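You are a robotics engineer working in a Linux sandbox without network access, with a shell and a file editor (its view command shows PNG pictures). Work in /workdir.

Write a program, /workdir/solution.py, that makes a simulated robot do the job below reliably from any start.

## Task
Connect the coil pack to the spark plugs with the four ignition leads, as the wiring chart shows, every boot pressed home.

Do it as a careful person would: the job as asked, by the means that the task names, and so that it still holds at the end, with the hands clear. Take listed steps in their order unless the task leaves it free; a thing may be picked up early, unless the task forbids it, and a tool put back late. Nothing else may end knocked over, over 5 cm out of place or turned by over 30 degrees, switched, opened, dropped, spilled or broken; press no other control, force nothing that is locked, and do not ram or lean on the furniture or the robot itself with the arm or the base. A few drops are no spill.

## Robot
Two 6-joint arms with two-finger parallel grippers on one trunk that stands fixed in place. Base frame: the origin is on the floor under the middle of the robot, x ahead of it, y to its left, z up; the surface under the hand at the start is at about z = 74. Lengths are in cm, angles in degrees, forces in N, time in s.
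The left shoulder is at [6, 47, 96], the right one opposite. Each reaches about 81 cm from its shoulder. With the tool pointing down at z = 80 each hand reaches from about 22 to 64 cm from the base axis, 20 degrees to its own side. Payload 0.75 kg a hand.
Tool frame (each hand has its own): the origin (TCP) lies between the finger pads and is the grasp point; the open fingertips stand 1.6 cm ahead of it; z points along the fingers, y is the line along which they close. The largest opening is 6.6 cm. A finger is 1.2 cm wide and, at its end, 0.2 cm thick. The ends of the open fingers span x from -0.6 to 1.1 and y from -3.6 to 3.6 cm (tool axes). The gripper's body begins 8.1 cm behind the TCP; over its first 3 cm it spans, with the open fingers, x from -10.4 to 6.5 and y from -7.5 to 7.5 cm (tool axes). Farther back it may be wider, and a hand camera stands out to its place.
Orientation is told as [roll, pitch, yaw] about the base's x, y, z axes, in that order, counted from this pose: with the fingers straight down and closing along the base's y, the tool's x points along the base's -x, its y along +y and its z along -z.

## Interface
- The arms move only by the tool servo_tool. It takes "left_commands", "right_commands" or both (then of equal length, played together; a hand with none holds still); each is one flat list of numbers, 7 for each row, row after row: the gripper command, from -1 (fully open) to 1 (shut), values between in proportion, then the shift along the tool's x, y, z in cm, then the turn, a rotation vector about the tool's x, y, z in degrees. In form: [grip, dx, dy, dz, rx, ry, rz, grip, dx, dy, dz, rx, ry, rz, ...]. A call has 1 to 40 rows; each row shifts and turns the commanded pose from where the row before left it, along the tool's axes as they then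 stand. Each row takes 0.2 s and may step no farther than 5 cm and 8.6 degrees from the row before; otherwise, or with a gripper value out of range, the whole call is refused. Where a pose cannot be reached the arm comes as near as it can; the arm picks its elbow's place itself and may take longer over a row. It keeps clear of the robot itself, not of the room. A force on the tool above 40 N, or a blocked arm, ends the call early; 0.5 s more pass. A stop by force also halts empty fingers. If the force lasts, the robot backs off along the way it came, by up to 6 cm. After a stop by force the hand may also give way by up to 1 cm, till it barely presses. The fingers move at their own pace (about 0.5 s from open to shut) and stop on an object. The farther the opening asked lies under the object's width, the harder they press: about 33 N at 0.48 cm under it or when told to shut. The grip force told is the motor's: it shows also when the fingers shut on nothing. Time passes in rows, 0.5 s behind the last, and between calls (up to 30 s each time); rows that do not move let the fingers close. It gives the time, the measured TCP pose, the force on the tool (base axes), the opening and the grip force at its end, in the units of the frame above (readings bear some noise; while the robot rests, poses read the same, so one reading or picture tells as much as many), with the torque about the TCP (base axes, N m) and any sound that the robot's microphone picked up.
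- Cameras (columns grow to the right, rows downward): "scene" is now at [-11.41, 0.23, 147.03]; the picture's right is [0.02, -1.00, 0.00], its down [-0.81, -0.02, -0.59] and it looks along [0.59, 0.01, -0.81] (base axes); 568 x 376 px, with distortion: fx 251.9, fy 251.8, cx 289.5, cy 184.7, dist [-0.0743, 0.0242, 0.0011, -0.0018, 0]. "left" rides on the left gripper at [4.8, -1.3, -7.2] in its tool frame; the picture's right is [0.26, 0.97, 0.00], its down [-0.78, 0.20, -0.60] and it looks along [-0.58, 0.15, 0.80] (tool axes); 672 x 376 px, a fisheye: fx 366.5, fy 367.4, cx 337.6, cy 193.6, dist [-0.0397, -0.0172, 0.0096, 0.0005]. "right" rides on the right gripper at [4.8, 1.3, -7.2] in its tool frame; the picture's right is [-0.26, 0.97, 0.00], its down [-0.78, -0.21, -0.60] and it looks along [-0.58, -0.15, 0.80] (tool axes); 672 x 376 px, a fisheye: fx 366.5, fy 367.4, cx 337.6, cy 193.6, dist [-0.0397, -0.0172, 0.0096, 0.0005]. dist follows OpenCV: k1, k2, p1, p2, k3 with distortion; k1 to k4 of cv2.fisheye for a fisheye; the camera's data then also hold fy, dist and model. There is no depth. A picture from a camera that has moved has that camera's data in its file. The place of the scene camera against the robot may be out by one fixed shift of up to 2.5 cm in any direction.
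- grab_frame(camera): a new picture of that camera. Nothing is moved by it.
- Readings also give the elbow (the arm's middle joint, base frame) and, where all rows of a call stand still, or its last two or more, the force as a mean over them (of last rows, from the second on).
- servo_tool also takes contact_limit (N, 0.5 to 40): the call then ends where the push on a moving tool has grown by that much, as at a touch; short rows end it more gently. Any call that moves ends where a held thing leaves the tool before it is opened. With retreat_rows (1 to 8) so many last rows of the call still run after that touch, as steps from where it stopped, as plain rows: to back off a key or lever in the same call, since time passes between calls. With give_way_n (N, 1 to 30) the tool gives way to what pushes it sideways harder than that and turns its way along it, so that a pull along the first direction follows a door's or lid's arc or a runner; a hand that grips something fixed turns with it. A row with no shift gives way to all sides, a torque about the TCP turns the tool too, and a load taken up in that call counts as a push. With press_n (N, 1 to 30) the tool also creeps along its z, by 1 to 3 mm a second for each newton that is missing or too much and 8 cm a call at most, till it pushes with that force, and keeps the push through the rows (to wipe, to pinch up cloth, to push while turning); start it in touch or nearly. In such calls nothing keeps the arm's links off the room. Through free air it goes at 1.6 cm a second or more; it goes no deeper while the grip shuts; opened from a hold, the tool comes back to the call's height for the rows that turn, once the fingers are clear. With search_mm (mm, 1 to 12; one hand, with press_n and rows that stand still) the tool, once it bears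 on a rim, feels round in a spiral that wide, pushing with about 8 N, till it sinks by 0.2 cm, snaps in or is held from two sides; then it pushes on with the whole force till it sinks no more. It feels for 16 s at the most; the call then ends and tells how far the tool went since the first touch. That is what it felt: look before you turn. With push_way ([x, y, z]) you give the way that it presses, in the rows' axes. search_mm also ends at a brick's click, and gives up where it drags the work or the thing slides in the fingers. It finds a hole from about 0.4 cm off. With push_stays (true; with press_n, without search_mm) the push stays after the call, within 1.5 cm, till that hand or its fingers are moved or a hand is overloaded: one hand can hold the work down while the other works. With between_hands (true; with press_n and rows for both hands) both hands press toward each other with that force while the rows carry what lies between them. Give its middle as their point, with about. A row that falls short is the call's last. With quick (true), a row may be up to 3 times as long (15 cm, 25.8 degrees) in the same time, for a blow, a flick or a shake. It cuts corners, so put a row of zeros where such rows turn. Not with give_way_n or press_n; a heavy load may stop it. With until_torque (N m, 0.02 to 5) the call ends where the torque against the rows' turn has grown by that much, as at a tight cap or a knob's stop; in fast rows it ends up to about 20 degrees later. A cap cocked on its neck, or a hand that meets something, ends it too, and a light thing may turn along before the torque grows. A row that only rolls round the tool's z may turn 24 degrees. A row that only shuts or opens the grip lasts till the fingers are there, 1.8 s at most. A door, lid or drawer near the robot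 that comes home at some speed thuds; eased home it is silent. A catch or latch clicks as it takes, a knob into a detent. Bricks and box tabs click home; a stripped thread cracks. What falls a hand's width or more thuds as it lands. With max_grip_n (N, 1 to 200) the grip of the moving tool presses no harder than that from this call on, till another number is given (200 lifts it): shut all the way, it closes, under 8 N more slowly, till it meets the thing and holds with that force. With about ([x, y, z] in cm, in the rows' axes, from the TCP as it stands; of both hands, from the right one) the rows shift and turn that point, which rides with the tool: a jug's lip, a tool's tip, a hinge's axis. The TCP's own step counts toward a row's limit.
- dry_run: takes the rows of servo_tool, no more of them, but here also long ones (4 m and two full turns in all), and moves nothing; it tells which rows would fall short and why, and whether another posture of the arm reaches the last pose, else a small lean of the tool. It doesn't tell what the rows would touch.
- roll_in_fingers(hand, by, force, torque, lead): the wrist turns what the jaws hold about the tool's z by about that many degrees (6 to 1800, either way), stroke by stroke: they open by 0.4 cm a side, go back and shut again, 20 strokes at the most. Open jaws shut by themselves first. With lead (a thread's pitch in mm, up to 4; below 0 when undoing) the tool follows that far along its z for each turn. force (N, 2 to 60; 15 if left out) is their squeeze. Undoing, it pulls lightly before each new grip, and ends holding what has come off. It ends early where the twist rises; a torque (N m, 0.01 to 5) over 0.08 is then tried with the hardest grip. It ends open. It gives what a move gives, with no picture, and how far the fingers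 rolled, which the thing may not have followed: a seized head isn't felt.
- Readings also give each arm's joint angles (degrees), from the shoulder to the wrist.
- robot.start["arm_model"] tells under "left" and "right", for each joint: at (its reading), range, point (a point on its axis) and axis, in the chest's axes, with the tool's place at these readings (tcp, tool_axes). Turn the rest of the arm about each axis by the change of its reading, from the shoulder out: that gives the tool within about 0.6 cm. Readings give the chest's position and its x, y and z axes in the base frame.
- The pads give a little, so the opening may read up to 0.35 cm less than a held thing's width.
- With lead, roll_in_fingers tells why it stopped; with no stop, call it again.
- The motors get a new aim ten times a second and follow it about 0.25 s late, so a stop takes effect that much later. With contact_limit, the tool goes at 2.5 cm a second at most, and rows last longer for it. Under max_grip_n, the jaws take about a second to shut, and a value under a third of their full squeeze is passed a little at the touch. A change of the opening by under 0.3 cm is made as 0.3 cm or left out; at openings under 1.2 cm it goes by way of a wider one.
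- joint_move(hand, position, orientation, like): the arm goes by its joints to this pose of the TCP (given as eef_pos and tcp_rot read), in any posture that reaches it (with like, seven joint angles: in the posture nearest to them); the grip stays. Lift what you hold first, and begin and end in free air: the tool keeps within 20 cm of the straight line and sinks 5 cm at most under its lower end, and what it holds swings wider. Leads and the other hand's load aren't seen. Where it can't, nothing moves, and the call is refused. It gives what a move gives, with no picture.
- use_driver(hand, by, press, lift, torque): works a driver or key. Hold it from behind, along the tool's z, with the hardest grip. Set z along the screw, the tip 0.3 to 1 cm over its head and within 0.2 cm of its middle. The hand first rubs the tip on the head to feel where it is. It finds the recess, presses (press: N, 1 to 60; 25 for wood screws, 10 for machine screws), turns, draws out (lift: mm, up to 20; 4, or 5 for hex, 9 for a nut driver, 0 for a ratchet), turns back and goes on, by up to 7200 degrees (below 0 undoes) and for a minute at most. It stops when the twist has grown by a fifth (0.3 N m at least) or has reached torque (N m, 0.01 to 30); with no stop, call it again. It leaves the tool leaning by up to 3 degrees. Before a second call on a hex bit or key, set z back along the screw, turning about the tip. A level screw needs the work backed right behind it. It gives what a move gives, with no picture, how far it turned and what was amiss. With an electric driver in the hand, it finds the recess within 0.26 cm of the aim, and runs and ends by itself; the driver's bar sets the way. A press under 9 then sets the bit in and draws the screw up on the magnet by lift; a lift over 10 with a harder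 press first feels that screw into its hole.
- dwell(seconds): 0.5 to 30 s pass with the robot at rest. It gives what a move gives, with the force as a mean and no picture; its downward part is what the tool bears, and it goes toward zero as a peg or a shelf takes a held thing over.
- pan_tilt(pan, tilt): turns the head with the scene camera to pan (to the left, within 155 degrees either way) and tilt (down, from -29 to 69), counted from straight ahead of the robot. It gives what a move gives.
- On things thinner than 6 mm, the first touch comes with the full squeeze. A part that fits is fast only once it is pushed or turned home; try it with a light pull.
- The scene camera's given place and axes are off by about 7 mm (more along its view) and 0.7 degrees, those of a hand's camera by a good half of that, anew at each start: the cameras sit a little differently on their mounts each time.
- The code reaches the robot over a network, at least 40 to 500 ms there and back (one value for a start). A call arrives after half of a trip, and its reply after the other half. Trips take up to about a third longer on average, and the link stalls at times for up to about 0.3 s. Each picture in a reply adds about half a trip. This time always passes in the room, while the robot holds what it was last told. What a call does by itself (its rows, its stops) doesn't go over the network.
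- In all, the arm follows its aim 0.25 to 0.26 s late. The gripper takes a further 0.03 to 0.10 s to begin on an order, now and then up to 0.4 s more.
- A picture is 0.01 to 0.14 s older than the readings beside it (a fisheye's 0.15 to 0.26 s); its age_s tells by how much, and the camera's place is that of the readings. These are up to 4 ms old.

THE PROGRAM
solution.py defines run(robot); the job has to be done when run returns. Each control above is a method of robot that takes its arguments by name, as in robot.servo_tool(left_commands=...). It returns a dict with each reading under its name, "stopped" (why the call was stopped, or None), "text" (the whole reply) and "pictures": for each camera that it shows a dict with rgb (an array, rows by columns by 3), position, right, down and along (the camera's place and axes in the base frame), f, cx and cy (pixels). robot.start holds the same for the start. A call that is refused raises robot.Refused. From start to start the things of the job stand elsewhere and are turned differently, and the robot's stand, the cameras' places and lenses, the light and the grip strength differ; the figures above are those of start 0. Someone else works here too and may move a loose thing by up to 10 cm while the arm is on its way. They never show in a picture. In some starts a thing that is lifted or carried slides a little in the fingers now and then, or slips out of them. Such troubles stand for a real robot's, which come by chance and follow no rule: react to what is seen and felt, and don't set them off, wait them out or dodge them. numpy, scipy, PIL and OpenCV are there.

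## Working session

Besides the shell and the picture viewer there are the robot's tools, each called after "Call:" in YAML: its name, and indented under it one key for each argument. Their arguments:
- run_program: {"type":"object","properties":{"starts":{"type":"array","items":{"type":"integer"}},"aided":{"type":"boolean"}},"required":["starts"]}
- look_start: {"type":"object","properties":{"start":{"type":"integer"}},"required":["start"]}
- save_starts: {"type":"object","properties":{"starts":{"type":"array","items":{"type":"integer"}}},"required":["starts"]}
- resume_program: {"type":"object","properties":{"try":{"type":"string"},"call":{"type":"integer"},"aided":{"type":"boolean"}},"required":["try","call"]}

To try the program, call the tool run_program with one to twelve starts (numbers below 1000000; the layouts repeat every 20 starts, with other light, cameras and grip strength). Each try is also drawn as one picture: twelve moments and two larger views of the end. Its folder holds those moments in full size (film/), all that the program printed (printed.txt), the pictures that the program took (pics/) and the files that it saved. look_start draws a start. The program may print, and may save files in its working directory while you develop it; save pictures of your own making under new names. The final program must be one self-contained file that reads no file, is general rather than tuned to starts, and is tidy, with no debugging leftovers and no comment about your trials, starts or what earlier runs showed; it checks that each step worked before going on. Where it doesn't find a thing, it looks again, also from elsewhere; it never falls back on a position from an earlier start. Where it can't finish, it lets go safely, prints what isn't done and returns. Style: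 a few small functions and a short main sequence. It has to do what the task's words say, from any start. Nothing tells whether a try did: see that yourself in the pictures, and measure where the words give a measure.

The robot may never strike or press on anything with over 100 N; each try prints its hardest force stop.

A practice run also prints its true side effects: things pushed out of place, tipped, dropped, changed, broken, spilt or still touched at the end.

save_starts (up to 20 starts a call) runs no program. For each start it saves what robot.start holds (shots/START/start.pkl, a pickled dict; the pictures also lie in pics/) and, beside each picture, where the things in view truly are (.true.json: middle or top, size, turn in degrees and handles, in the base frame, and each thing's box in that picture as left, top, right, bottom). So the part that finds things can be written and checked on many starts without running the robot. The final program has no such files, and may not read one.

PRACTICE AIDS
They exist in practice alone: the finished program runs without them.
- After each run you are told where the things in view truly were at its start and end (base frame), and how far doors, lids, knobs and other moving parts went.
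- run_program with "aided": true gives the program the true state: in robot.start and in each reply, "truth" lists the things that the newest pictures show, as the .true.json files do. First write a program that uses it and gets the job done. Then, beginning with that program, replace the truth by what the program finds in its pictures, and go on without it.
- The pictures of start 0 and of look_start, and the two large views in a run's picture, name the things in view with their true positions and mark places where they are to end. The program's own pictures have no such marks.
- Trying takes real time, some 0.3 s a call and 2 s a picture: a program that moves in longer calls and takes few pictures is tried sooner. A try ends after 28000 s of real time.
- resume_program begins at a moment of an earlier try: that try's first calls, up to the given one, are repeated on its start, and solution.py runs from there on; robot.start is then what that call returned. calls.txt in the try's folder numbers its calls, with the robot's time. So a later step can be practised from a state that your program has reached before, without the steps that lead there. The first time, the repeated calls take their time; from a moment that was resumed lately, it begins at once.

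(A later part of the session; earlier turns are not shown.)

```bash
cd /workdir && ls && wc -l src/*.py && cat src/55_snag.py && cat src/60_job.py src/90_main.py
```

```text
dev
old
pics
runs
shots
solution.py
src
start0
tmp
  198 src/10_geometry.py
  199 src/20_engine.py
  241 src/25_leads.py
  198 src/30_arm.py
  268 src/40_room.py
  293 src/50_hand.py
   82 src/55_snag.py
  305 src/60_job.py
   12 src/90_main.py
 1796 total


# ---------------------------------------------------------------- a cable that is caught in the chart

def upright(chart):
    return chart @ pose(spin(1, -CHART_LEAN), np.zeros(3))


def caught(cell, arm, leads):
    """Whether a cable runs into the seam between the chart's board and its foot, near this hand's corner."""
    F = upright(cell.chart)
    cables = apply(inv(F), np.vstack([lead.cable for lead in leads]))
    if box_distance(cables, [[[1.2, -CHART_HALF, 0], [8, CHART_HALF, 3]]]).min() > 0.5:
        return False
    seam = apply(F, grid((-0.4, -0.9), arm.sign * (CHART_HALF - np.arange(0, 7, 0.25)), [0.5]))
    return evidence(cell.watch([arm], seam[::4], 3, 20, 25), seam, CABLE_RADIUS, "blue").max() > -0.2


def astride(arm, F, opening, back=0.0, out=0.0, up=0.0, swing=0.0):
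    """The tool pose with one fingertip on the seam and the other against the board's side, shifted as told."""
    yaw = np.degrees(np.arcsin(1.7 / max(opening, 3.6))) + swing
    R = spin(2, -arm.sign * yaw) @ spin(1, -21) @ TOOL_DOWN
    inner = np.array([0.5 + back + 0.53 * up, arm.sign * (CHART_HALF + out - opening * R[1, 1]), 0.5 + up])
    return F @ pose(R, inner + R @ [0.5, arm.sign * opening / 2, -1.6])


def bear(arm, T):
    """Moves to a pose in touch with something that gives."""
    with suppress(Trouble):
        arm.line(T, step=0.7)
        arm.settle(np.zeros(3), T[:3, 3], T[:3, :3], 0.15, tries=3)


def straddle(cell, arm, height):
    """Sets the open fingers across the chart's corner, that high over the table."""
    F, arm.opening = upright(cell.chart), WIDEST
    cell.travel(arm, arm.solve(astride(arm, F, WIDEST, back=-4, out=1.5, up=5)))
    for out, up in ((1.2, 3), (-0.3, 3), (-0.3, height)):
        bear(arm, astride(arm, F, WIDEST, out=out, up=up))


def leave_chart(cell, arm):
    let_go(cell, arm, arm.read("width") + 1.5)
    cell.rest(arm)
    find_chart(cell)


def outward(cell, arm):
    """How far the chart stands from its first place, toward this hand's side."""
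    return arm.sign * gap(cell.chart_home, cell.chart)[4]


def squeeze(arm, place, back):
    """Shuts the fingers further and lets them work for a while. Place gives the tool's pose for an opening."""
    width = arm.read("width")
    bear(arm, place(width, back))
    with suppress(Trouble):
        arm.fingers(width - 1.2 if width > 2.4 else 0)
    arm.reading = arm.robot.dwell(seconds=4)
    return arm.read("width")


def squeeze_out(cell, arm):
    """Pinches across the chart's corner, which makes the cable creep along the seam, and rocks it out at the end.
    The chart springs inward as the cable comes out, so it is first drawn outward by the cable."""
    out = max(8 - outward(cell, arm), 0)
    place, widths = partial(astride, arm, upright(cell.chart), out=out, swing=0.5 * out), []
    straddle(cell, arm, 0)
    bear(arm, place(WIDEST))
    while len(widths) < 6 or widths[-1] < widths[-6] - 0.1:
        widths.append(squeeze(arm, place, 0.9))
    for back in (0.4, 0.9) * 4:
        if squeeze(arm, place, back) < widths[-1] - 0.3:
            break
    leave_chart(cell, arm)


def put_back(cell, arm):
    """Pushes the chart inward by its corner, to where it stood at first."""
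    straddle(cell, arm, 1.5)
    bear(arm, astride(arm, upright(cell.chart_home), WIDEST, up=1.5))
    leave_chart(cell, arm)


# ---------------------------------------------------------------- the job

ORDER = "2314"  # the hands come from the sides, so the inner wells go first
ANY_TILT = (35, 15, -5, -25, 55)


def follow_cable(cell, arms, views, black, greys, others=()):
    """Traces a lead, and adds views of the place where the trace loses the cable."""
    for _ in range(2):
        lead = trace(views, black, greys, others)
        unsure = lead.cable[evidence(views, lead.cable, CABLE_RADIUS, "blue") < 0.1]
        if len(unsure) < 7:
            return lead
        targets = np.vstack([unsure[:7], unsure[3] + 4 * directions(8)])
        views[:] = cell.watch(arms, targets, 2, 24, 15, views)
    return trace(views, black, greys, others)


def survey(cell, arm, spots):
    """Finds the loose leads around these spots."""
    box = np.maximum(spots.min(0) - 10, [0, -99, TABLE]), spots.max(0) + [10, 10, 12]
    targets = np.vstack([spots, spots + 8 * unit(spots - spots.mean(0)) * [1, 1, 0]])
    views = cell.watch([arm], targets, 4, 28, 35)
    blacks = find_boots(views, BLACK, blue_cloud(views, *box))
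    ends = [[black.tip, black.middle, trace(views, black, []).cable[-1]] for black in blacks]
    views = cell.watch([arm], np.vstack(ends or [targets]), 2, 22, 35, views)
    cloud = blue_cloud(views, *box)
    greys = [grey for grey in find_boots(views, GREY, cloud, 0.4) if not cell.plugged(grey)]
    blacks = [black for black in find_boots(views, BLACK, cloud, 0.55) if not cell.plugged(black)]
    cell.loose[arm] = [follow_cable(cell, [arm], views, black, greys) for black in blacks]
    cell.mind()
    return cell.loose[arm]


def loose_leads(cell, arm):
    """A hand and the leads that it finds: this hand's beside or on the engine, or else the other's."""
    spots = spot_cables(View(cell.robot.grab_frame(camera="scene")["pictures"]["scene"]))
    aside = apply(inv(cell.engine), spots)[:, 1] * arm.sign
    on_top = apply(cell.engine, grid((-18, -10, -2, 6), (-14, -5, 5, 14), [8]))
    for hand, places in ((arm, spots[aside > 16]), (arm, on_top), (cell.other(arm), spots[aside < -16])):
        cell.rest(cell.other(hand))
        if len(places) > 4 and survey(cell, hand, places):
            return hand, cell.loose[hand]
    raise Trouble("no loose lead is in sight")


def crossings(course, other):
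    """The places along a course where another lead crosses it, and how far above it that lead lies there."""
    apart = other.course() - course[:, None]
    crossed = norm(apart[..., :2], axis=-1) < 0.3
    return np.nonzero(crossed)[0], apart[crossed, 2]


def pinned(lead, others):
    """Whether another lead lies across this one."""
    return any((crossings(lead.course(), other)[1] > -0.1).any() for other in others if other is not lead)


def pick_up(cell, grasp):
    """Takes a loose lead and lifts it. Returns it as it lay, in the tool's frame."""
    take(cell, grasp)
    leads = cell.loose[grasp.arm]
    lead = min(leads, key=lambda lead: norm(lead.course() - grasp.boot.middle, axis=-1).min())
    leads.remove(lead)
    cell.mind()
    hoist(cell, grasp.arm, grasp.held)
    return lead.moved(inv(grasp.T))


def move_lead(cell, arm, leads):
    """Takes a loose lead by whatever can be reached, and lays it out in a free lane."""
    handles = [part for lead in leads for part in (lead.black, lead.grey, *lead.pieces[0], *lead.pieces[1]) if part]
    grasp = best_grasp(cell, [arm], handles, lay_by, ANY_TILT)
    pick_up(cell, grasp)
    cell.mishaps.append(grasp.T)
    T, _ = lay_by(cell, arm, grasp.held)
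    bring(cell, arm, grasp.held, shifted(T, 21 * UP), dangling(cell, grasp.held, 0))
    arm.line(T, step=1.2)
    let_go(cell, arm, 2 * grasp.held.kind.radius + 1.4)


def shift_end(cell, grasp, onward, height, strain=None):
    """Lifts one end of a lead to a height over the table and lays it down where onward says. Returns it as it lies."""
    take(cell, grasp)
    arm, held = grasp.arm, grasp.held
    cell.mind(carried=grasp.boot)
    arm.line(shifted(arm.T, max(2.5, TABLE + height - arm.T[2, 3]) * UP), step=0.8)
    T, _ = onward(cell, arm, held)
    bring(cell, arm, held, shifted(T, 5 * UP), strain and strain(held))
    arm.line(T, step=1.2)
    let_go(cell, arm, 2 * held.kind.radius + 1.4)
    return held.moved(T)


def move_end(cell, lead):
    """Takes the free end of a plugged lead by whatever can be reached, and lays it beside the engine."""
    onward = partial(lay_by, plugged=lead.black)
    grasp = best_grasp(cell, cell.arms, [part for part in (lead.grey, *lead.pieces[1]) if part], onward, ANY_TILT)
    end = shift_end(cell, grasp, onward, 13, partial(tethered, plugged=lead.black))
    lead.grey = Boot(GREY, end.tip, end.way)


def untwist(cell, arm, leads):
    """Of two leads that each lie across the other, lifts an upper end over into the other's loop."""
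    ends = []
    for lead, other in itertools.permutations(leads, 2):
        for boot, course in ((lead.black, lead.course()), (lead.grey, lead.course()[::-1])):
            places, heights = crossings(course, other)
            if boot and len(places) and heights[places < places[0] + 8].mean() < 0:
                ends.append((places[0], boot, course[places[-1]], other.cable[[0, -1]].mean(0)))
    if not ends:
        return move_lead(cell, arm, leads)
    _, boot, pivot, mouth = min(ends, key=lambda end: end[0])
    way, reach = unit((mouth - pivot) * [1, 1, 0]), min(norm(boot.middle - pivot), norm(mouth - pivot) - 2)
    onward = partial(lay_at, middles=[np.r_[(pivot + reach * way)[:2], TABLE + 2.4]], ways=[way], rise=5)
    shift_end(cell, best_grasp(cell, [arm], [boot], onward, ANY_TILT), onward, 7)


def arch(black, grey):
    """The lead between two upright boots, as it is likely to run."""
    t = np.linspace(0, 1, CABLE_LENGTH)[:, None]
    a, b = black.at(BLACK.length), grey.at(GREY.length)
    rise = np.sqrt(max(31 ** 2 - norm(b - a) ** 2, 0))
    return Lead(black, a + (b - a) * t * t * (3 - 2 * t) + UP * 2 * t * (1 - t) * rise, grey)


def fit_black(cell, well, stuck):
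    """Fetches a loose lead and plugs its black boot into the well. Leads that lie awkwardly are first laid out anew."""
    hole = cell.hole(well)
    arm, leads = loose_leads(cell, cell.arms[int(WELLS[well][1] < 0)])
    if caught(cell, arm, leads):
        return squeeze_out(cell, arm)
    if outward(cell, arm) > 2.2 and not stuck:
        return put_back(cell, arm)
    free = [lead for lead in leads if not pinned(lead, leads)]
    if not free and not stuck:
        return untwist(cell, arm, leads)
    grasp = best_grasp(cell, [arm], [lead.black for lead in free], partial(berth, hole=hole))
    if grasp is None or stuck:
        return move_lead(cell, arm, free or leads)
    held, load = grasp.held, pick_up(cell, grasp)
    aside = load.cable[-1] - held.tip
    aside = 4.5 * unit(aside - held.way * dot(aside, held.way))
    carry(cell, arm, held, hole, dangling(cell, held, aside), held.at(3) + aside)
    cell.fitted[well] = arch(held.moved(arm.T), Boot(GREY, apply(arm.T, held.at(3) + aside), -UP))
    cell.mind(aimed_at=cell.fitted[well].black)
    plug_in(cell, arm, held, hole)
    cell.home.add(well)
    let_go(cell, arm, 2 * BLACK.radius + 0.9)


def fit_grey(cell, well, tower, stuck):
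    """Takes the grey boot of the lead in this well and plugs it into the tower, or first lays it out anew."""
    lead, hole = cell.fitted[well], cell.hole(tower)
    grasp = lead.grey and best_grasp(cell, cell.arms, [lead.grey], partial(berth, hole=hole))
    if not lead.grey and not stuck:
        raise Trouble("the short grey boot is not in sight")
    if grasp is None or stuck:
        return move_end(cell, lead)
    arm, held = grasp.arm, grasp.held
    take(cell, grasp)
    cell.mind(carried=lead.grey)
    arm.line(shifted(arm.T, 2.5 * UP), step=0.8)
    carry(cell, arm, held, hole, tethered(held, lead.black))
    cell.fitted[well] = arch(lead.black, held.moved(arm.T))
    cell.mind(aimed_at=cell.fitted[well].grey)
    plug_in(cell, arm, held, hole)
    cell.home.add(tower)
    let_go(cell, arm, 2 * GREY.radius + 0.9)


def press_again(cell, boot, name):
    """Presses home a boot that stands in its hole."""
    grasp = best_grasp(cell, cell.arms, [boot], sink=boot.tip[2] - cell.hole(name)[2] + boot.kind.depth)
    take(cell, grasp)
    press_home(grasp.arm, grasp.held, cell.hole(name))
    cell.home.add(name)
    let_go(cell, grasp.arm, 2 * boot.kind.radius + 0.9)


def in_hole(views, kind, hole):
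    """The pose of a boot standing in this hole that best fits the views."""
    def prior(tips, _):
        return -2 * (norm((tips - hole)[:, :2], axis=-1) ** 2 + short(tips[:, 2] - hole[2], -kind.depth - 0.2) ** 2)

    guesses = [Boot(kind, hole - share * kind.depth * UP, -UP) for share in (1, 0.6, 0.3)]
    return max((fit_boot(views, guess, 0.2, 3, prior) for guess in guesses), key=lambda boot: boot.score)


def check_hole(cell, views, kind, name):
    """The boot that stands in this hole, if any, and notes whether it is home. In doubt it looks from nearer."""
    hole = cell.hole(name)
    boot = in_hole(views, kind, hole)
    if boot.score < 0.33 or boot.tip[2] > hole[2] - kind.depth + 0.25:
        boot = in_hole(cell.watch(cell.arms, hole + np.outer([1, 2, 3], UP), 3, 19, 15), kind, hole)
    missing = boot.tip[2] - hole[2] + kind.depth
    present = boot.score > 0.25 and missing < kind.depth
    if present and missing < (0.4 if name in cell.home else 0.2):
        cell.home.add(name)
    else:
        cell.home.discard(name)
    return boot if present else None


def loose_end(cell, views, lead):
    """The grey boot in which the lead's cable ends, from a closer look."""
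    way = unit(lead.cable[-1] - lead.cable[-3])
    targets = lead.cable[-1] + np.outer(np.arange(-1, 5), way)
    views = views + cell.watch(cell.arms, targets, 2, 19, 15)
    guesses = [Boot(GREY, lead.cable[-1] + (GREY.length + on) * way, way) for on in (-1, 0, 1)]
    grey = max((fit_boot(views, guess, 0.4, 8) for guess in guesses), key=lambda boot: boot.score)
    return grey if grey.score > 0.3 and not cell.plugged(grey) else None


def inspect(cell):
    """Looks over the leads on the engine: how they run, and which of their boots are home."""
    if not cell.fitted:
        return
    cell.mind()
    targets = np.vstack([lead.course()[30::20 if cell.wiring[well] in cell.home else 8] for well, lead in cell.fitted.items()])
    views = cell.watch(cell.arms, targets[cell.from_things(targets) > 0], 5, 28, 15)
    traced = []
    for well in sorted(cell.fitted, key=lambda well: cell.wiring[well] not in cell.home):
        lead, black, tower = cell.fitted[well], check_hole(cell, views, BLACK, well), cell.wiring[well]
        if black is None:
            del cell.fitted[well]
            cell.home.discard(tower)
            continue
        expected = lead.grey and norm(lead.grey.tip - cell.hole(tower)) < 4
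        grey = check_hole(cell, views, GREY, tower) if expected else None
        lead = cell.fitted[well] = follow_cable(cell, cell.arms, views, black, [grey] if grey else [], traced)
        traced += [lead] if lead.grey else []
        cell.mind()
        lead.grey = grey or loose_end(cell, views, lead)
    cell.mind()
    for arm in cell.arms:
        cell.rest(arm)


def advance(cell, well, stuck):
    """Takes the next step toward the lead between this well and its tower."""
    lead, tower = cell.fitted.get(well), cell.wiring[well]
    if lead is None:
        fit_black(cell, well, stuck)
    elif well not in cell.home:
        press_again(cell, lead.black, well)
    elif lead.grey and norm(lead.grey.tip - cell.hole(tower) + 0.8 * UP) < 0.8:
        press_again(cell, lead.grey, tower)
    else:
        fit_grey(cell, well, tower, stuck)


def back_off(cell, arm):
    """Moves the hand a little, the way that frees it most."""
    q = arm.solve(shifted(arm.T, 3 * directions(60)))
    freedom = np.minimum(cell.clearances(arm, q, arm.opening), 3) @ [2, 2, 1] + np.minimum(arm.ease(q), 3)
    arm.line(arm.tool(q[freedom.argmax()]), step=1)


def withdraw(cell):
    """Puts back whatever the hands hold, lets go and brings them to rest."""
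    for arm in sorted(cell.arms, key=lambda arm: arm.trail is not None):
        with suppress(Trouble):
            arm.relax()
            if arm.trail and arm.read("width") > 0.3:
                arm.retrace()
        with suppress(Trouble):
            if arm.opening < WIDEST:
                let_go(cell, arm, max(arm.opening, arm.read("width") + 1.5))
        for _ in range(3):
            with suppress(Trouble):
                cell.rest(arm)
                break
            with suppress(Trouble):
                back_off(cell, arm)
        arm.relax()


def attempt(cell, step, *arguments):
    """Tries a step. Tells whether it worked; if not, the hands are drawn back."""
    try:
        step(cell, *arguments)
        return True
    except Trouble as trouble:
        print("Setback:", trouble)
        cell.mishaps += [arm.T for arm in cell.arms if arm.opening < WIDEST]
        withdraw(cell)
        return False


def undone(cell):
    return [well for well in ORDER if not {well, cell.wiring[well]} <= cell.home]


def connect(cell):
    """Works at one well after the other, looking after each step. A well that gives trouble waits till later."""
    steps, idle = dict.fromkeys(ORDER, 0), dict.fromkeys(ORDER, 0)
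    while undone(cell) and sum(steps.values()) < 48:
        well, before = min(undone(cell), key=lambda well: steps[well] // 10), set(cell.home)
        attempt(cell, advance, well, idle[well] % 4 == 3)
        any(attempt(cell, inspect) for _ in range(3))
        steps[well] += 1
        idle[well] = 0 if cell.home - before else idle[well] + 1


def run(robot):
    cell = Cell(robot)
    for step in (find_engine, calibrate_arms, find_chart):
        if not any(attempt(cell, step) for _ in range(3)):
            print("Not done: no lead is connected.")
            return
    connect(cell)
    withdraw(cell)
    for well in undone(cell):
        print(f"Not done: the lead from tower {cell.wiring[well]} to plug {well}.")
```

```bash
cd /workdir && cat old/src6/55_snag.py && diff old/src6/60_job.py src/60_job.py
```

```text
# ---------------------------------------------------------------- a cable that is caught in the chart

def upright(chart):
    return chart @ pose(spin(1, -CHART_LEAN), np.zeros(3))


def caught(cell, arm, leads):
    """Whether a cable runs into the seam between the chart's board and its foot, near this hand's corner."""
    F = upright(cell.chart)
    cables = apply(inv(F), np.vstack([lead.cable for lead in leads]))
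    if box_distance(cables, [[[1.2, -CHART_HALF, 0], [8, CHART_HALF, 3]]]).min() > 0.5:
        return False
    seam = apply(F, grid((-0.4, -0.9), arm.sign * (CHART_HALF - np.arange(0, 7, 0.25)), [0.5]))
    return evidence(cell.watch([arm], seam[::4], 3, 20, 25), seam, CABLE_RADIUS, "blue").max() > -0.2


def astride(arm, F, opening, back=0.0, out=0.0, up=0.0):
    """The tool pose with one fingertip on the seam and the other against the board's side, shifted as told."""
    yaw = np.degrees(np.arcsin(1.7 / max(opening, 3.6)))
    R = spin(2, -arm.sign * yaw) @ spin(1, -31) @ TOOL_DOWN
    inner = np.array([0.5 + back + 0.53 * up, arm.sign * (CHART_HALF + out - opening * R[1, 1]), 0.85 + up])
    return F @ pose(R, inner + R @ [0.5, arm.sign * opening / 2, -1.6])


def bear(arm, T, seconds=0):
    """Moves to a pose in touch with something that gives, and stays there."""
    with suppress(Trouble):
        arm.line(T, step=0.7)
        arm.settle(np.zeros(3), T[:3, 3], T[:3, :3], 0.15, tries=3)
    if seconds:
        arm.reading = arm.robot.dwell(seconds=seconds)


def straddle(cell, arm):
    """Sets the open fingers across the chart's corner, a little above the seam."""
    F, arm.opening = upright(cell.chart), WIDEST
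    cell.travel(arm, arm.solve(astride(arm, F, WIDEST, back=-4, out=1.5, up=4)))
    for out in (1.2, -0.2):
        bear(arm, astride(arm, F, WIDEST, out=out, up=1.5))


def outward(cell, arm):
    """How far the chart stands from its first place, toward this hand's side."""
    return arm.sign * gap(cell.chart_home, cell.chart)[4]


def squeeze_out(cell, arm):
    """Pinches across the chart's corner, which works the cable along the seam and out of it.
    The chart springs inward as the cable comes out, so it is first drawn outward."""
    F, out = upright(cell.chart), max(8 - outward(cell, arm), 0)
    straddle(cell, arm)
    for shift in np.linspace(-0.2, out, 4):
        bear(arm, astride(arm, F, WIDEST, out=shift))
    for _ in range(25):
        before = arm.read("width")
        with suppress(Trouble):
            arm.fingers(before - 1.2 if before > 2.4 else 0)
        bear(arm, astride(arm, F, arm.read("width"), out=out), 3)
        if arm.read("width") > before - 0.03:
            break
    for back in (0, -0.5) * 3:
        bear(arm, astride(arm, F, arm.read("width"), back, out), 8)
    let_go(cell, arm, arm.read("width") + 1.5)
    cell.rest(arm)
    find_chart(cell)


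def put_back(cell, arm):
    """Pushes the chart inward by its corner, to where it stood at first."""
    straddle(cell, arm)
    bear(arm, astride(arm, upright(cell.chart_home), WIDEST, up=1.5))
    arm.line(shifted(arm.T, 1.2 * arm.sign * cell.chart_home[:3, 1]), step=0.7)
    let_go(cell, arm, WIDEST)
    cell.rest(arm)
    find_chart(cell)
9c9
< def follow_cable(cell, arms, views, black, greys):
---
> def follow_cable(cell, arms, views, black, greys, others=()):
12c12
<         lead = trace(views, black, greys)
---
>         lead = trace(views, black, greys, others)
18c18
<     return trace(views, black, greys)
---
>     return trace(views, black, greys, others)
30,31c30,31
<     greys, blacks = find_boots(views, GREY, cloud, 0.4), find_boots(views, BLACK, cloud, 0.55)
<     blacks = [black for black in blacks if all(norm(black.middle - cell.hole(well)) > 3 for well in cell.fitted)]
---
>     greys = [grey for grey in find_boots(views, GREY, cloud, 0.4) if not cell.plugged(grey)]
>     blacks = [black for black in find_boots(views, BLACK, cloud, 0.55) if not cell.plugged(black)]
214c214
<     return grey if grey.score > 0.3 else None
---
>     return grey if grey.score > 0.3 and not cell.plugged(grey) else None
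224,225c224,226
<     for well, lead in list(cell.fitted.items()):
<         black, tower = check_hole(cell, views, BLACK, well), cell.wiring[well]
---
>     traced = []
>     for well in sorted(cell.fitted, key=lambda well: cell.wiring[well] not in cell.home):
>         lead, black, tower = cell.fitted[well], check_hole(cell, views, BLACK, well), cell.wiring[well]
232c233,234
<         lead = cell.fitted[well] = follow_cable(cell, cell.arms, views, black, [grey] if grey else [])
---
>         lead = cell.fitted[well] = follow_cable(cell, cell.arms, views, black, [grey] if grey else [], traced)
>         traced += [lead] if lead.grey else []
```

```bash
cd /workdir && cat src/10_geometry.py src/20_engine.py
```

```text
"""Connects the coil pack to the spark plugs as the wiring chart shows.

Lengths are in cm, angles in degrees, forces in N. Poses are 4 x 4 matrices in the base frame.
"""
import itertools
from contextlib import suppress
from dataclasses import dataclass, field
from functools import cached_property, lru_cache, partial

import cv2
import numpy as np
from numpy.linalg import inv, norm
from scipy.optimize import least_squares, linear_sum_assignment
from scipy.spatial import cKDTree
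from scipy.spatial.transform import Rotation

TABLE = 74.0
UP = np.array([0.0, 0.0, 1.0])
TOOL_DOWN = np.diag([-1.0, 1.0, -1.0])


class Trouble(Exception):
    """A step did not work out."""


# ---------------------------------------------------------------- geometry

def unit(v):
    return np.asarray(v, float) / (norm(v, axis=-1, keepdims=True) + 1e-12)


def dot(a, b):
    return (a * b).sum(-1, keepdims=True)


def transposed(R):
    return np.swapaxes(R, -1, -2)


def spin(axis, angle):
    """The rotation about the x, y or z axis (0, 1, 2). Like most helpers here, it also takes whole arrays."""
    c, s = np.cos(np.radians(angle)), np.sin(np.radians(angle))
    i, j = (axis + 1) % 3, (axis + 2) % 3
    R = np.zeros(np.shape(angle) + (3, 3))
    R[..., axis, axis], R[..., i, i], R[..., j, j], R[..., j, i], R[..., i, j] = 1, c, c, s, -s
    return R


def turn(vector):
    return cv2.Rodrigues(np.radians(np.asarray(vector, float)))[0]


def turn_of(R):
    return Rotation.from_matrix(R).as_rotvec(degrees=True)


def pose(R, p):
    T = np.zeros(np.broadcast_shapes(np.shape(R)[:-2], np.shape(p)[:-1]) + (4, 4))
    T[..., :3, :3], T[..., :3, 3], T[..., 3, 3] = R, p, 1
    return T


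def nudge(d):
    """The pose made of a rotation vector and a shift."""
    return pose(turn(d[:3]), d[3:6])


def gap(A, B):
    """The rotation vector and shift that lead from pose A to pose B, in A's axes."""
    D = inv(A) @ B
    return np.r_[turn_of(D[:3, :3]), D[:3, 3]]


def shifted(T, by):
    return pose(T[..., :3, :3], T[..., :3, 3] + by)


def apply(T, points):
    shift = T[..., :3, 3] if T.ndim == 2 or np.ndim(points) == 1 else T[..., None, :3, 3]
    return np.asarray(points, float) @ transposed(T[..., :3, :3]) + shift


def between(A, B, step):
    """Evenly spaced poses on the straight way from A to B, without A."""
    d = gap(A, B)
    n = int(max(1, np.ceil(norm(d[3:]) / step), np.ceil(norm(d[:3]) / 6)))
    return np.array([A @ nudge(d * k / n) for k in range(1, n + 1)])


def grid(*axes):
    return np.stack(np.meshgrid(*axes, indexing="ij"), -1).reshape(-1, len(axes)).astype(float)


def box_distance(points, boxes):
    """Each point's distance from the nearest box, negative inside."""
    distance, xyz = np.inf, np.moveaxis(points, -1, 0).astype(np.float32, order="C")
    for low, high in np.float32(boxes):
        outside = np.array([np.maximum(a - x, x - b) for a, x, b in zip(low, xyz, high)])
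        distance = np.minimum(distance, norm(np.maximum(outside, 0), axis=0) + np.minimum(outside.max(0), 0))
    return distance


def short(have, want):
    """How far a measure falls short of what is wanted."""
    return np.maximum(np.subtract(want, have), 0)


def best_apart(points, scores, spacing, count):
    """The indices of the best points that keep the spacing from each other."""
    scores, chosen = np.array(scores, float), []
    while len(chosen) < count and np.isfinite(scores).any():
        chosen.append(scores.argmax())
        scores[norm(points - points[chosen[-1]], axis=-1) < spacing] = -np.inf
    return chosen


# ---------------------------------------------------------------- cameras

class View:
    """A picture together with the lens and the pose of the camera that took it."""

    def __init__(self, picture):
        self.rgb = picture["rgb"].astype(np.float32)
        self.size = np.array(self.rgb.shape[1::-1])
        self.fisheye = picture["model"] == "fisheye"
        self.k = picture["dist"]
        self.focal = np.array([picture["f"], picture["fy"]])
        self.centre = np.array([picture["cx"], picture["cy"]])
        u, _, v = np.linalg.svd(np.column_stack([picture[a] for a in ("right", "down", "along")]))
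        self.T = pose(u @ v, picture["position"])
        self.depth = np.full(self.size[::-1] // 4, 999, np.float32)  # how far each ray runs clear of known things

    @property
    def eye(self):
        return self.T[:3, 3]

    def distort(self, xy):
        k, r2 = self.k, (xy ** 2).sum(-1, keepdims=True)
        if self.fisheye:
            return xy * (1 + r2 * (k[0] + r2 * (k[1] + r2 * (k[2] + r2 * k[3]))))
        p = np.array([k[3], k[2]])
        return xy * (1 + r2 * (k[0] + r2 * (k[1] + r2 * k[4])) + 2 * (xy @ p)[..., None]) + r2 * p

    def pixels(self, points, T=None):
        T = self.T if T is None else T
        P = (np.asarray(points, float) - T[:3, 3]) @ T[:3, :3]
        xy, z = P[..., :2], P[..., 2:]
        xy = unit(xy) * np.arctan2(norm(xy, axis=-1, keepdims=True), z) if self.fisheye else xy / np.maximum(z, 1)
        return self.distort(xy) * self.focal + self.centre

    def rays(self, pixels):
        seen = (np.asarray(pixels, float) - self.centre) / self.focal
        xy = seen.copy()
        for _ in range(6):
            xy += seen - self.distort(xy)
        r = norm(xy, axis=-1, keepdims=True)
        v = [unit(xy) * np.sin(r), np.cos(r)] if self.fisheye else [xy, np.ones_like(r)]
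        return unit(np.concatenate(v, -1)) @ self.T[:3, :3].T

    def on_plane(self, pixels, point, normal=UP):
        v = self.rays(pixels)
        return self.eye + v * (((point - self.eye) @ normal) / (v @ normal))[..., None]

    def block(self, T, boxes):
        """Notes that these boxes, given in the frame T, hide what lies behind them."""
        pixels = grid(*map(range, self.depth.shape))[:, ::-1] * 4 + 1.5
        eye, rays = apply(inv(T), self.eye), self.rays(pixels) @ T[:3, :3]
        for box in boxes[[box_distance(eye, [box]) > 0.5 for box in boxes]]:
            ends = (box[:, None] - eye) / (rays + 1e-9)
            near, far = ends.min(0).max(-1), ends.max(0).min(-1)
            self.depth = np.minimum(self.depth, np.where((near < far) & (near > 0), near, 999).reshape(self.depth.shape))

    def sight(self, points):
        """The points' pixels, their size in cm a pixel, and whether they are in plain view."""
        pixels, distance = self.pixels(points), norm(points - self.eye, axis=-1)
        x, y = np.moveaxis(np.clip(pixels // 4, 0, self.size // 4 - 1).astype(int), -1, 0)
        inside = ((pixels > 1) & (pixels < self.size - 2)).all(-1)
        return pixels, distance / self.focal[0], inside & (distance < self.depth[y, x] + 0.6)


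def sample(image, pixels):
    """The image's values at fractional pixels."""
    px = np.asarray(pixels, np.float32)
    flat = np.resize(px.reshape(-1, 2), (px.size // 2048 + 1, 1024, 2))
    values = cv2.remap(image, flat, None, cv2.INTER_LINEAR, borderMode=cv2.BORDER_REPLICATE)
    return values.reshape(-1, *image.shape[2:])[:px.size // 2].reshape(px.shape[:-1] + image.shape[2:])


def peak(scores):
    """The best place in a map of scores, as an offset from its middle, and the score there."""
    y, x = np.unravel_index(scores.argmax(), scores.shape)
    if not (0 < x < scores.shape[1] - 1 and 0 < y < scores.shape[0] - 1):
        return np.zeros(2), 0.0
    w = scores[y - 1:y + 2, x - 1:x + 2].astype(float)
    mixed = (w[2, 2] + w[0, 0] - w[0, 2] - w[2, 0]) / 4
    H = [[w[1, 2] + w[1, 0] - 2 * w[1, 1] - 1e-9, mixed], [mixed, w[2, 1] + w[0, 1] - 2 * w[1, 1] - 1e-9]]
    fine = -np.linalg.solve(H, [(w[1, 2] - w[1, 0]) / 2, (w[2, 1] - w[0, 1]) / 2])
    return np.array([x, y]) + np.clip(fine, -1, 1) - (np.array(scores.shape[::-1]) - 1) / 2, w[1, 1]


# ---------------------------------------------------------------- the engine and its landmarks
# Engine frame: on the table under the middle of the plug wells, x away from the coil pack, y along the row.

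WELLS = {name: np.array([0.0, 7.0 * (1.5 - i), 7.5]) for i, name in enumerate("1234")}
TOWERS = {name: np.array([-12.5, 3.6 * (1.5 - i), 6.16]) for i, name in enumerate("ABCD")}
ENGINE_BOXES = np.array([[[-18, -17.5, -5], [9, 17.5, 0.5]], [[-6.2, -15, 0], [6.2, 15, 7.5]],
                         [[-15.6, -7.7, 0], [-10.2, 7.7, 3.95]]]
                        + [[p - [0.8, 0.8, 3], p + [0.8, 0.8, 0]] for p in TOWERS.values()])
STROKES = {
    "1": [[-46, 59, 8, 86, 5, -81], [-46, -82, 55, -82]],
    "2": [[-48, 54, -23, 83, 37, 76, 47, 27, -45, -61, -54, -82, 52, -83]],
    "3": [[-50, 61, 14, 89, 51, 40, -4, 0, 48, -23, 42, -74, -18, -85, -52, -56]],
    "4": [[33, -85, 29, 92, -66, -41, 61, -45]],
    "A": [[-49, -56, 0, 63, 50, -56], [-37, -21, 38, -20]],
    "B": [[26, 0, 42, 39, 19, 55, -43, 55, -43, -55, 32, -53, 51, -28, 28, 4, -46, 3]],
    "C": [[47, 39, 12, 60, -34, 48, -50, 0, -32, -48, 17, -58, 49, -35]],
    "D": [[41, -34, 43, 32, 14, 54, -43, 55, -43, -55, 19, -52, 48, -18, 49, 17, 41, -34]],
}


def glyph(name, width):
    """A label as an image of 100 px a cm."""
    image = np.zeros((401, 401), np.uint8)
    lines = [np.reshape(s, (-1, 2)) * [1, -1] + 200 for s in STROKES[name]]
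    return cv2.polylines(image, lines, False, 255, width).astype(np.float32)


def rings(*bands):
    """Concentric discs (radius, brightness), from the largest on, as an image of 100 px a cm."""
    image = np.zeros((401, 401), np.float32)
    for radius, value in bands:
        cv2.circle(image, (200, 200), round(radius * 100), value, -1)
    return image


@dataclass(eq=False)
class Mark:
    """A flat landmark in the engine frame."""
    name: str
    point: np.ndarray
    image: np.ndarray
    half: float
    up: tuple = (1.0, 0.0, 0.0)


MARKS = (
    [Mark("well " + n, p, rings((3, 53), (1.37, 127), (0.77, 29)), 1.6) for n, p in WELLS.items()]
    + [Mark("tower " + n, p, rings((3, 57), (0.51, 125), (0.37, 29)), 0.62) for n, p in TOWERS.items()]
    + [Mark("digit " + n, p + [-3, 0, 0], glyph(n, 36), 1.35) for n, p in WELLS.items()]
    + [Mark("letter " + n, p + [-1.9, 0, -2.21], glyph(n, 25), 0.88) for n, p in TOWERS.items()]
    + [Mark("port " + n, p + [-6, 0, -5.48], rings((3, 75), (1.18, 21)), 1.3, (0, 0, 1)) for n, p in WELLS.items()]
)


def mark_scores(view, E, mark, reach):
    """Where the mark should show, and how well it fits at each shift of up to reach pixels from there."""
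    right, up, point = E[:3, :3] @ [0, -1, 0], E[:3, :3] @ mark.up, apply(E, mark.point)
    normal, distance = np.cross(right, up), norm(view.eye - point)
    middle = view.pixels(point)
    corners = view.pixels(point + mark.half * grid((-1, 1), (-1, 1)) @ [right, up])
    low, high = np.floor(corners.min(0)).astype(int), np.ceil(corners.max(0)).astype(int) + 1
    if (view.eye - point) @ normal < 0.25 * distance or (low < -reach).any() or (high > view.size + reach).any():
        return None
    px = np.stack(np.meshgrid(*map(np.arange, low, high)), -1)
    uv = (view.on_plane(px, point, normal) - point) @ np.column_stack([right, -up])
    mask = (np.abs(uv).max(-1) < mark.half) & (norm(uv, axis=-1) < 1.15 * mark.half)
    smooth = cv2.GaussianBlur(mark.image, (0, 0), 50 * distance / view.focal[0])
    template = cv2.GaussianBlur(sample(smooth, uv * 100 + 200), (0, 0), 0.7)
    green = cv2.copyMakeBorder(view.rgb[..., 1], *[2 * reach] * 4, cv2.BORDER_CONSTANT, value=40)
    window = green[low[1] + reach:high[1] + 3 * reach, low[0] + reach:high[0] + 3 * reach]
    scores = cv2.matchTemplate(window, template, cv2.TM_CCOEFF_NORMED, mask=mask.astype(np.float32))
    return middle, np.where(np.abs(scores) < 1.001, scores, 0)


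def match_near(view, E, reach):
    """The marks that show within reach cm of their expected places."""
    found = {}
    for mark in MARKS:
        _, scale, seen = view.sight(apply(E, mark.point + [-0.2, 0, 0.2]))
        result = seen and mark_scores(view, E, mark, int(np.clip(reach / scale, 3, 25)))
        if result:
            offset, score = peak(result[1])
            if score > 0.83:
                found[mark] = result[0] + offset
    return found


def match_wide(view, E, reach=90):
    """The labels and wells, found by the turn and shift of the picture that most of them agree on."""
    hits = []
    for mark in MARKS:
        result = mark.name.startswith(("well", "digit", "letter")) and mark_scores(view, E, mark, reach)
        if result:
            middle, scores = result
            for y, x in np.argwhere((scores == cv2.dilate(scores, np.ones((15, 15)))) & (scores > 0.7)):
                hits.append((mark, complex(*middle), complex(*(middle + [x - reach, y - reach])), scores[y, x]))
    hits = sorted(hits, key=lambda h: -h[3])[:60]
    best = {}
    for a, b in itertools.combinations(hits, 2):
        scale = (a[2] - b[2]) / (a[1] - b[1]) if abs(a[1] - b[1]) > 40 else 0
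        if abs(scale - 1) < 0.25:
            agreed = {h[0]: h for h in hits[::-1] if abs(a[2] + scale * (h[1] - a[1]) - h[2]) < 9}
            best = max(best, agreed, key=lambda d: sum(h[3] ** 2 for h in d.values()))
    return {mark: np.array([h[2].real, h[2].imag]) for mark, h in best.items()}


def fit_camera(view, E, found, guess, doubt):
    """Moves the view's camera to fit the marks, within the doubt (degrees, cm) of the guess. Returns the Jacobian."""
    points, seen = apply(E, [m.point for m in found]), np.array(list(found.values()))
    fit = least_squares(lambda d: np.r_[(view.pixels(points, guess @ nudge(d)) - seen).ravel() / 0.25,
                                        d / np.repeat(doubt, 3)], np.zeros(6), loss="soft_l1")
    view.T = guess @ nudge(fit.x)
    return fit.jac


def register(view, E, rough):
    """Sets the view's camera by the engine's marks. Returns the pose's covariance, or None with too few marks."""
    guess, doubt, least = (view.T, (4, 2), 6) if rough else (view.T, (0.3, 0.12), 1)
    found = match_wide(view, E) if rough else {}
    if len(found) >= 4:
        fit_camera(view, E, found, guess, doubt)
    for reach in (0.7 if rough else 0.45, 0.2):
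        found = match_near(view, E, reach)
        if len(found) < least:
            view.T = guess
            return None
        J = fit_camera(view, E, found, guess, doubt)
    return inv(J.T @ J)


def spot_engine(view):
    """The rough pose of the engine, from its red cover in a scene picture."""
    r, g, b = view.rgb.transpose(2, 0, 1)
    count, labels = cv2.connectedComponents(((r > 1.8 * g) & (r > 1.8 * b) & (r > 45)).astype(np.uint8))
    covers = []
    for i in range(1, count):
        points = view.on_plane(np.argwhere(labels == i)[:, ::-1], UP * (TABLE + 7.5))
        low, high = np.percentile(points, [2, 98], axis=0)
        middle = (low + high) / 2
        if 25 < middle[0] < 70 and abs(middle[1]) < 30 and 20 < high[1] - low[1] < 36 and 6 < high[0] - low[0] < 20:
            covers.append((len(points), middle[0] + 3.5, middle[1]))
    return pose(np.eye(3), [*max(covers)[1:], TABLE]) if covers else None


# ---------------------------------------------------------------- the wiring chart
# Chart frame: at the middle of the board's lower edge, x into the board, y to the left, z up along it.

CHART_HALF, CHART_LEAN = 21, 28
CHART_BOX = np.array([[[0, -CHART_HALF, 0], [8, CHART_HALF, 30]]])
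CHART_DOTS = np.array([[0, 9.25 - 8.3 * i, 20.0] for i in range(4)] + [[0, 5.3 - 5.85 * i, 6.3] for i in range(4)])


def chart_pose(place):
    x, y, yaw = np.moveaxis(place, -1, 0)
    return pose(spin(2, yaw) @ spin(1, CHART_LEAN), np.stack([x, y, TABLE + 0 * x], -1))


def white_dots(view, C):
    """The rays (eye, direction) to the white discs that carry the labels of a chart near the pose C."""
    pale = cv2.GaussianBlur(view.rgb.min(-1), (0, 0), 0.8)
    contours, _ = cv2.findContours((pale > 0.68 * np.percentile(pale, 95)).astype(np.uint8), cv2.RETR_LIST,
                                   cv2.CHAIN_APPROX_NONE)
    rays = []
    for contour in (c for c in contours if len(c) > 40):
        rim = view.on_plane(contour[:, 0], C[:3, 3], C[:3, 0])
        radii = norm(rim - rim.mean(0), axis=-1)
        if 1.7 < radii.mean() < 3.1 and radii.std() < 0.08 * radii.mean():
            rays.append([view.eye, view.rays(cv2.fitEllipse(contour)[0])])
    return np.reshape(rays, (-1, 2, 3))


def locate_chart(views, place):
    """The chart's place (x, y, yaw) that best explains the discs in the views, and how many of the eight show."""
    rays = np.vstack([white_dots(view, chart_pose(place)) for view in views])
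    if len(rays) < 4:
        return place, 0

    def misses(x):
        dots = apply(chart_pose(x), CHART_DOTS)[..., None, :, :]
        return norm(np.cross(dots - rays[:, :1], rays[:, 1:]), axis=-1)

    tries = np.r_[place[:2], 0] + grid(np.arange(-5, 9), np.arange(-20, 21), np.arange(-16, 17, 4))
    best = tries[np.minimum(misses(tries).min(-1), 1.5).sum(-1).argmin()]
    place = least_squares(lambda x: misses(x).min(-1), best, loss="cauchy", f_scale=0.3).x
    return place, (misses(place).min(0) < 0.6).sum()


def read_chart(views, C):
    """The tower for each well, by the blue lines between the discs; None if unclear."""
    stub, inked = [0, 0, 3.8], np.zeros((4, 4))
    for i, j in itertools.product(range(4), repeat=2):
        line = np.linspace(CHART_DOTS[i] - stub, CHART_DOTS[4 + j] + stub, 40)
        band = apply(C, line[:, None] + grid([0], *[(-0.25, 0, 0.25)] * 2))
        r, _, b = np.moveaxis([sample(view.rgb, view.pixels(band)) for view in views], -1, 0)
        inked[i, j] = ((b - r) / (b + r + 20) > 0.12).any((0, 2)).mean()
    wells, towers = linear_sum_assignment(-inked)
    return {"1234"[i]: "ABCD"[j] for i, j in zip(wells, towers)} if inked[wells, towers].min() > 0.85 else None
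```

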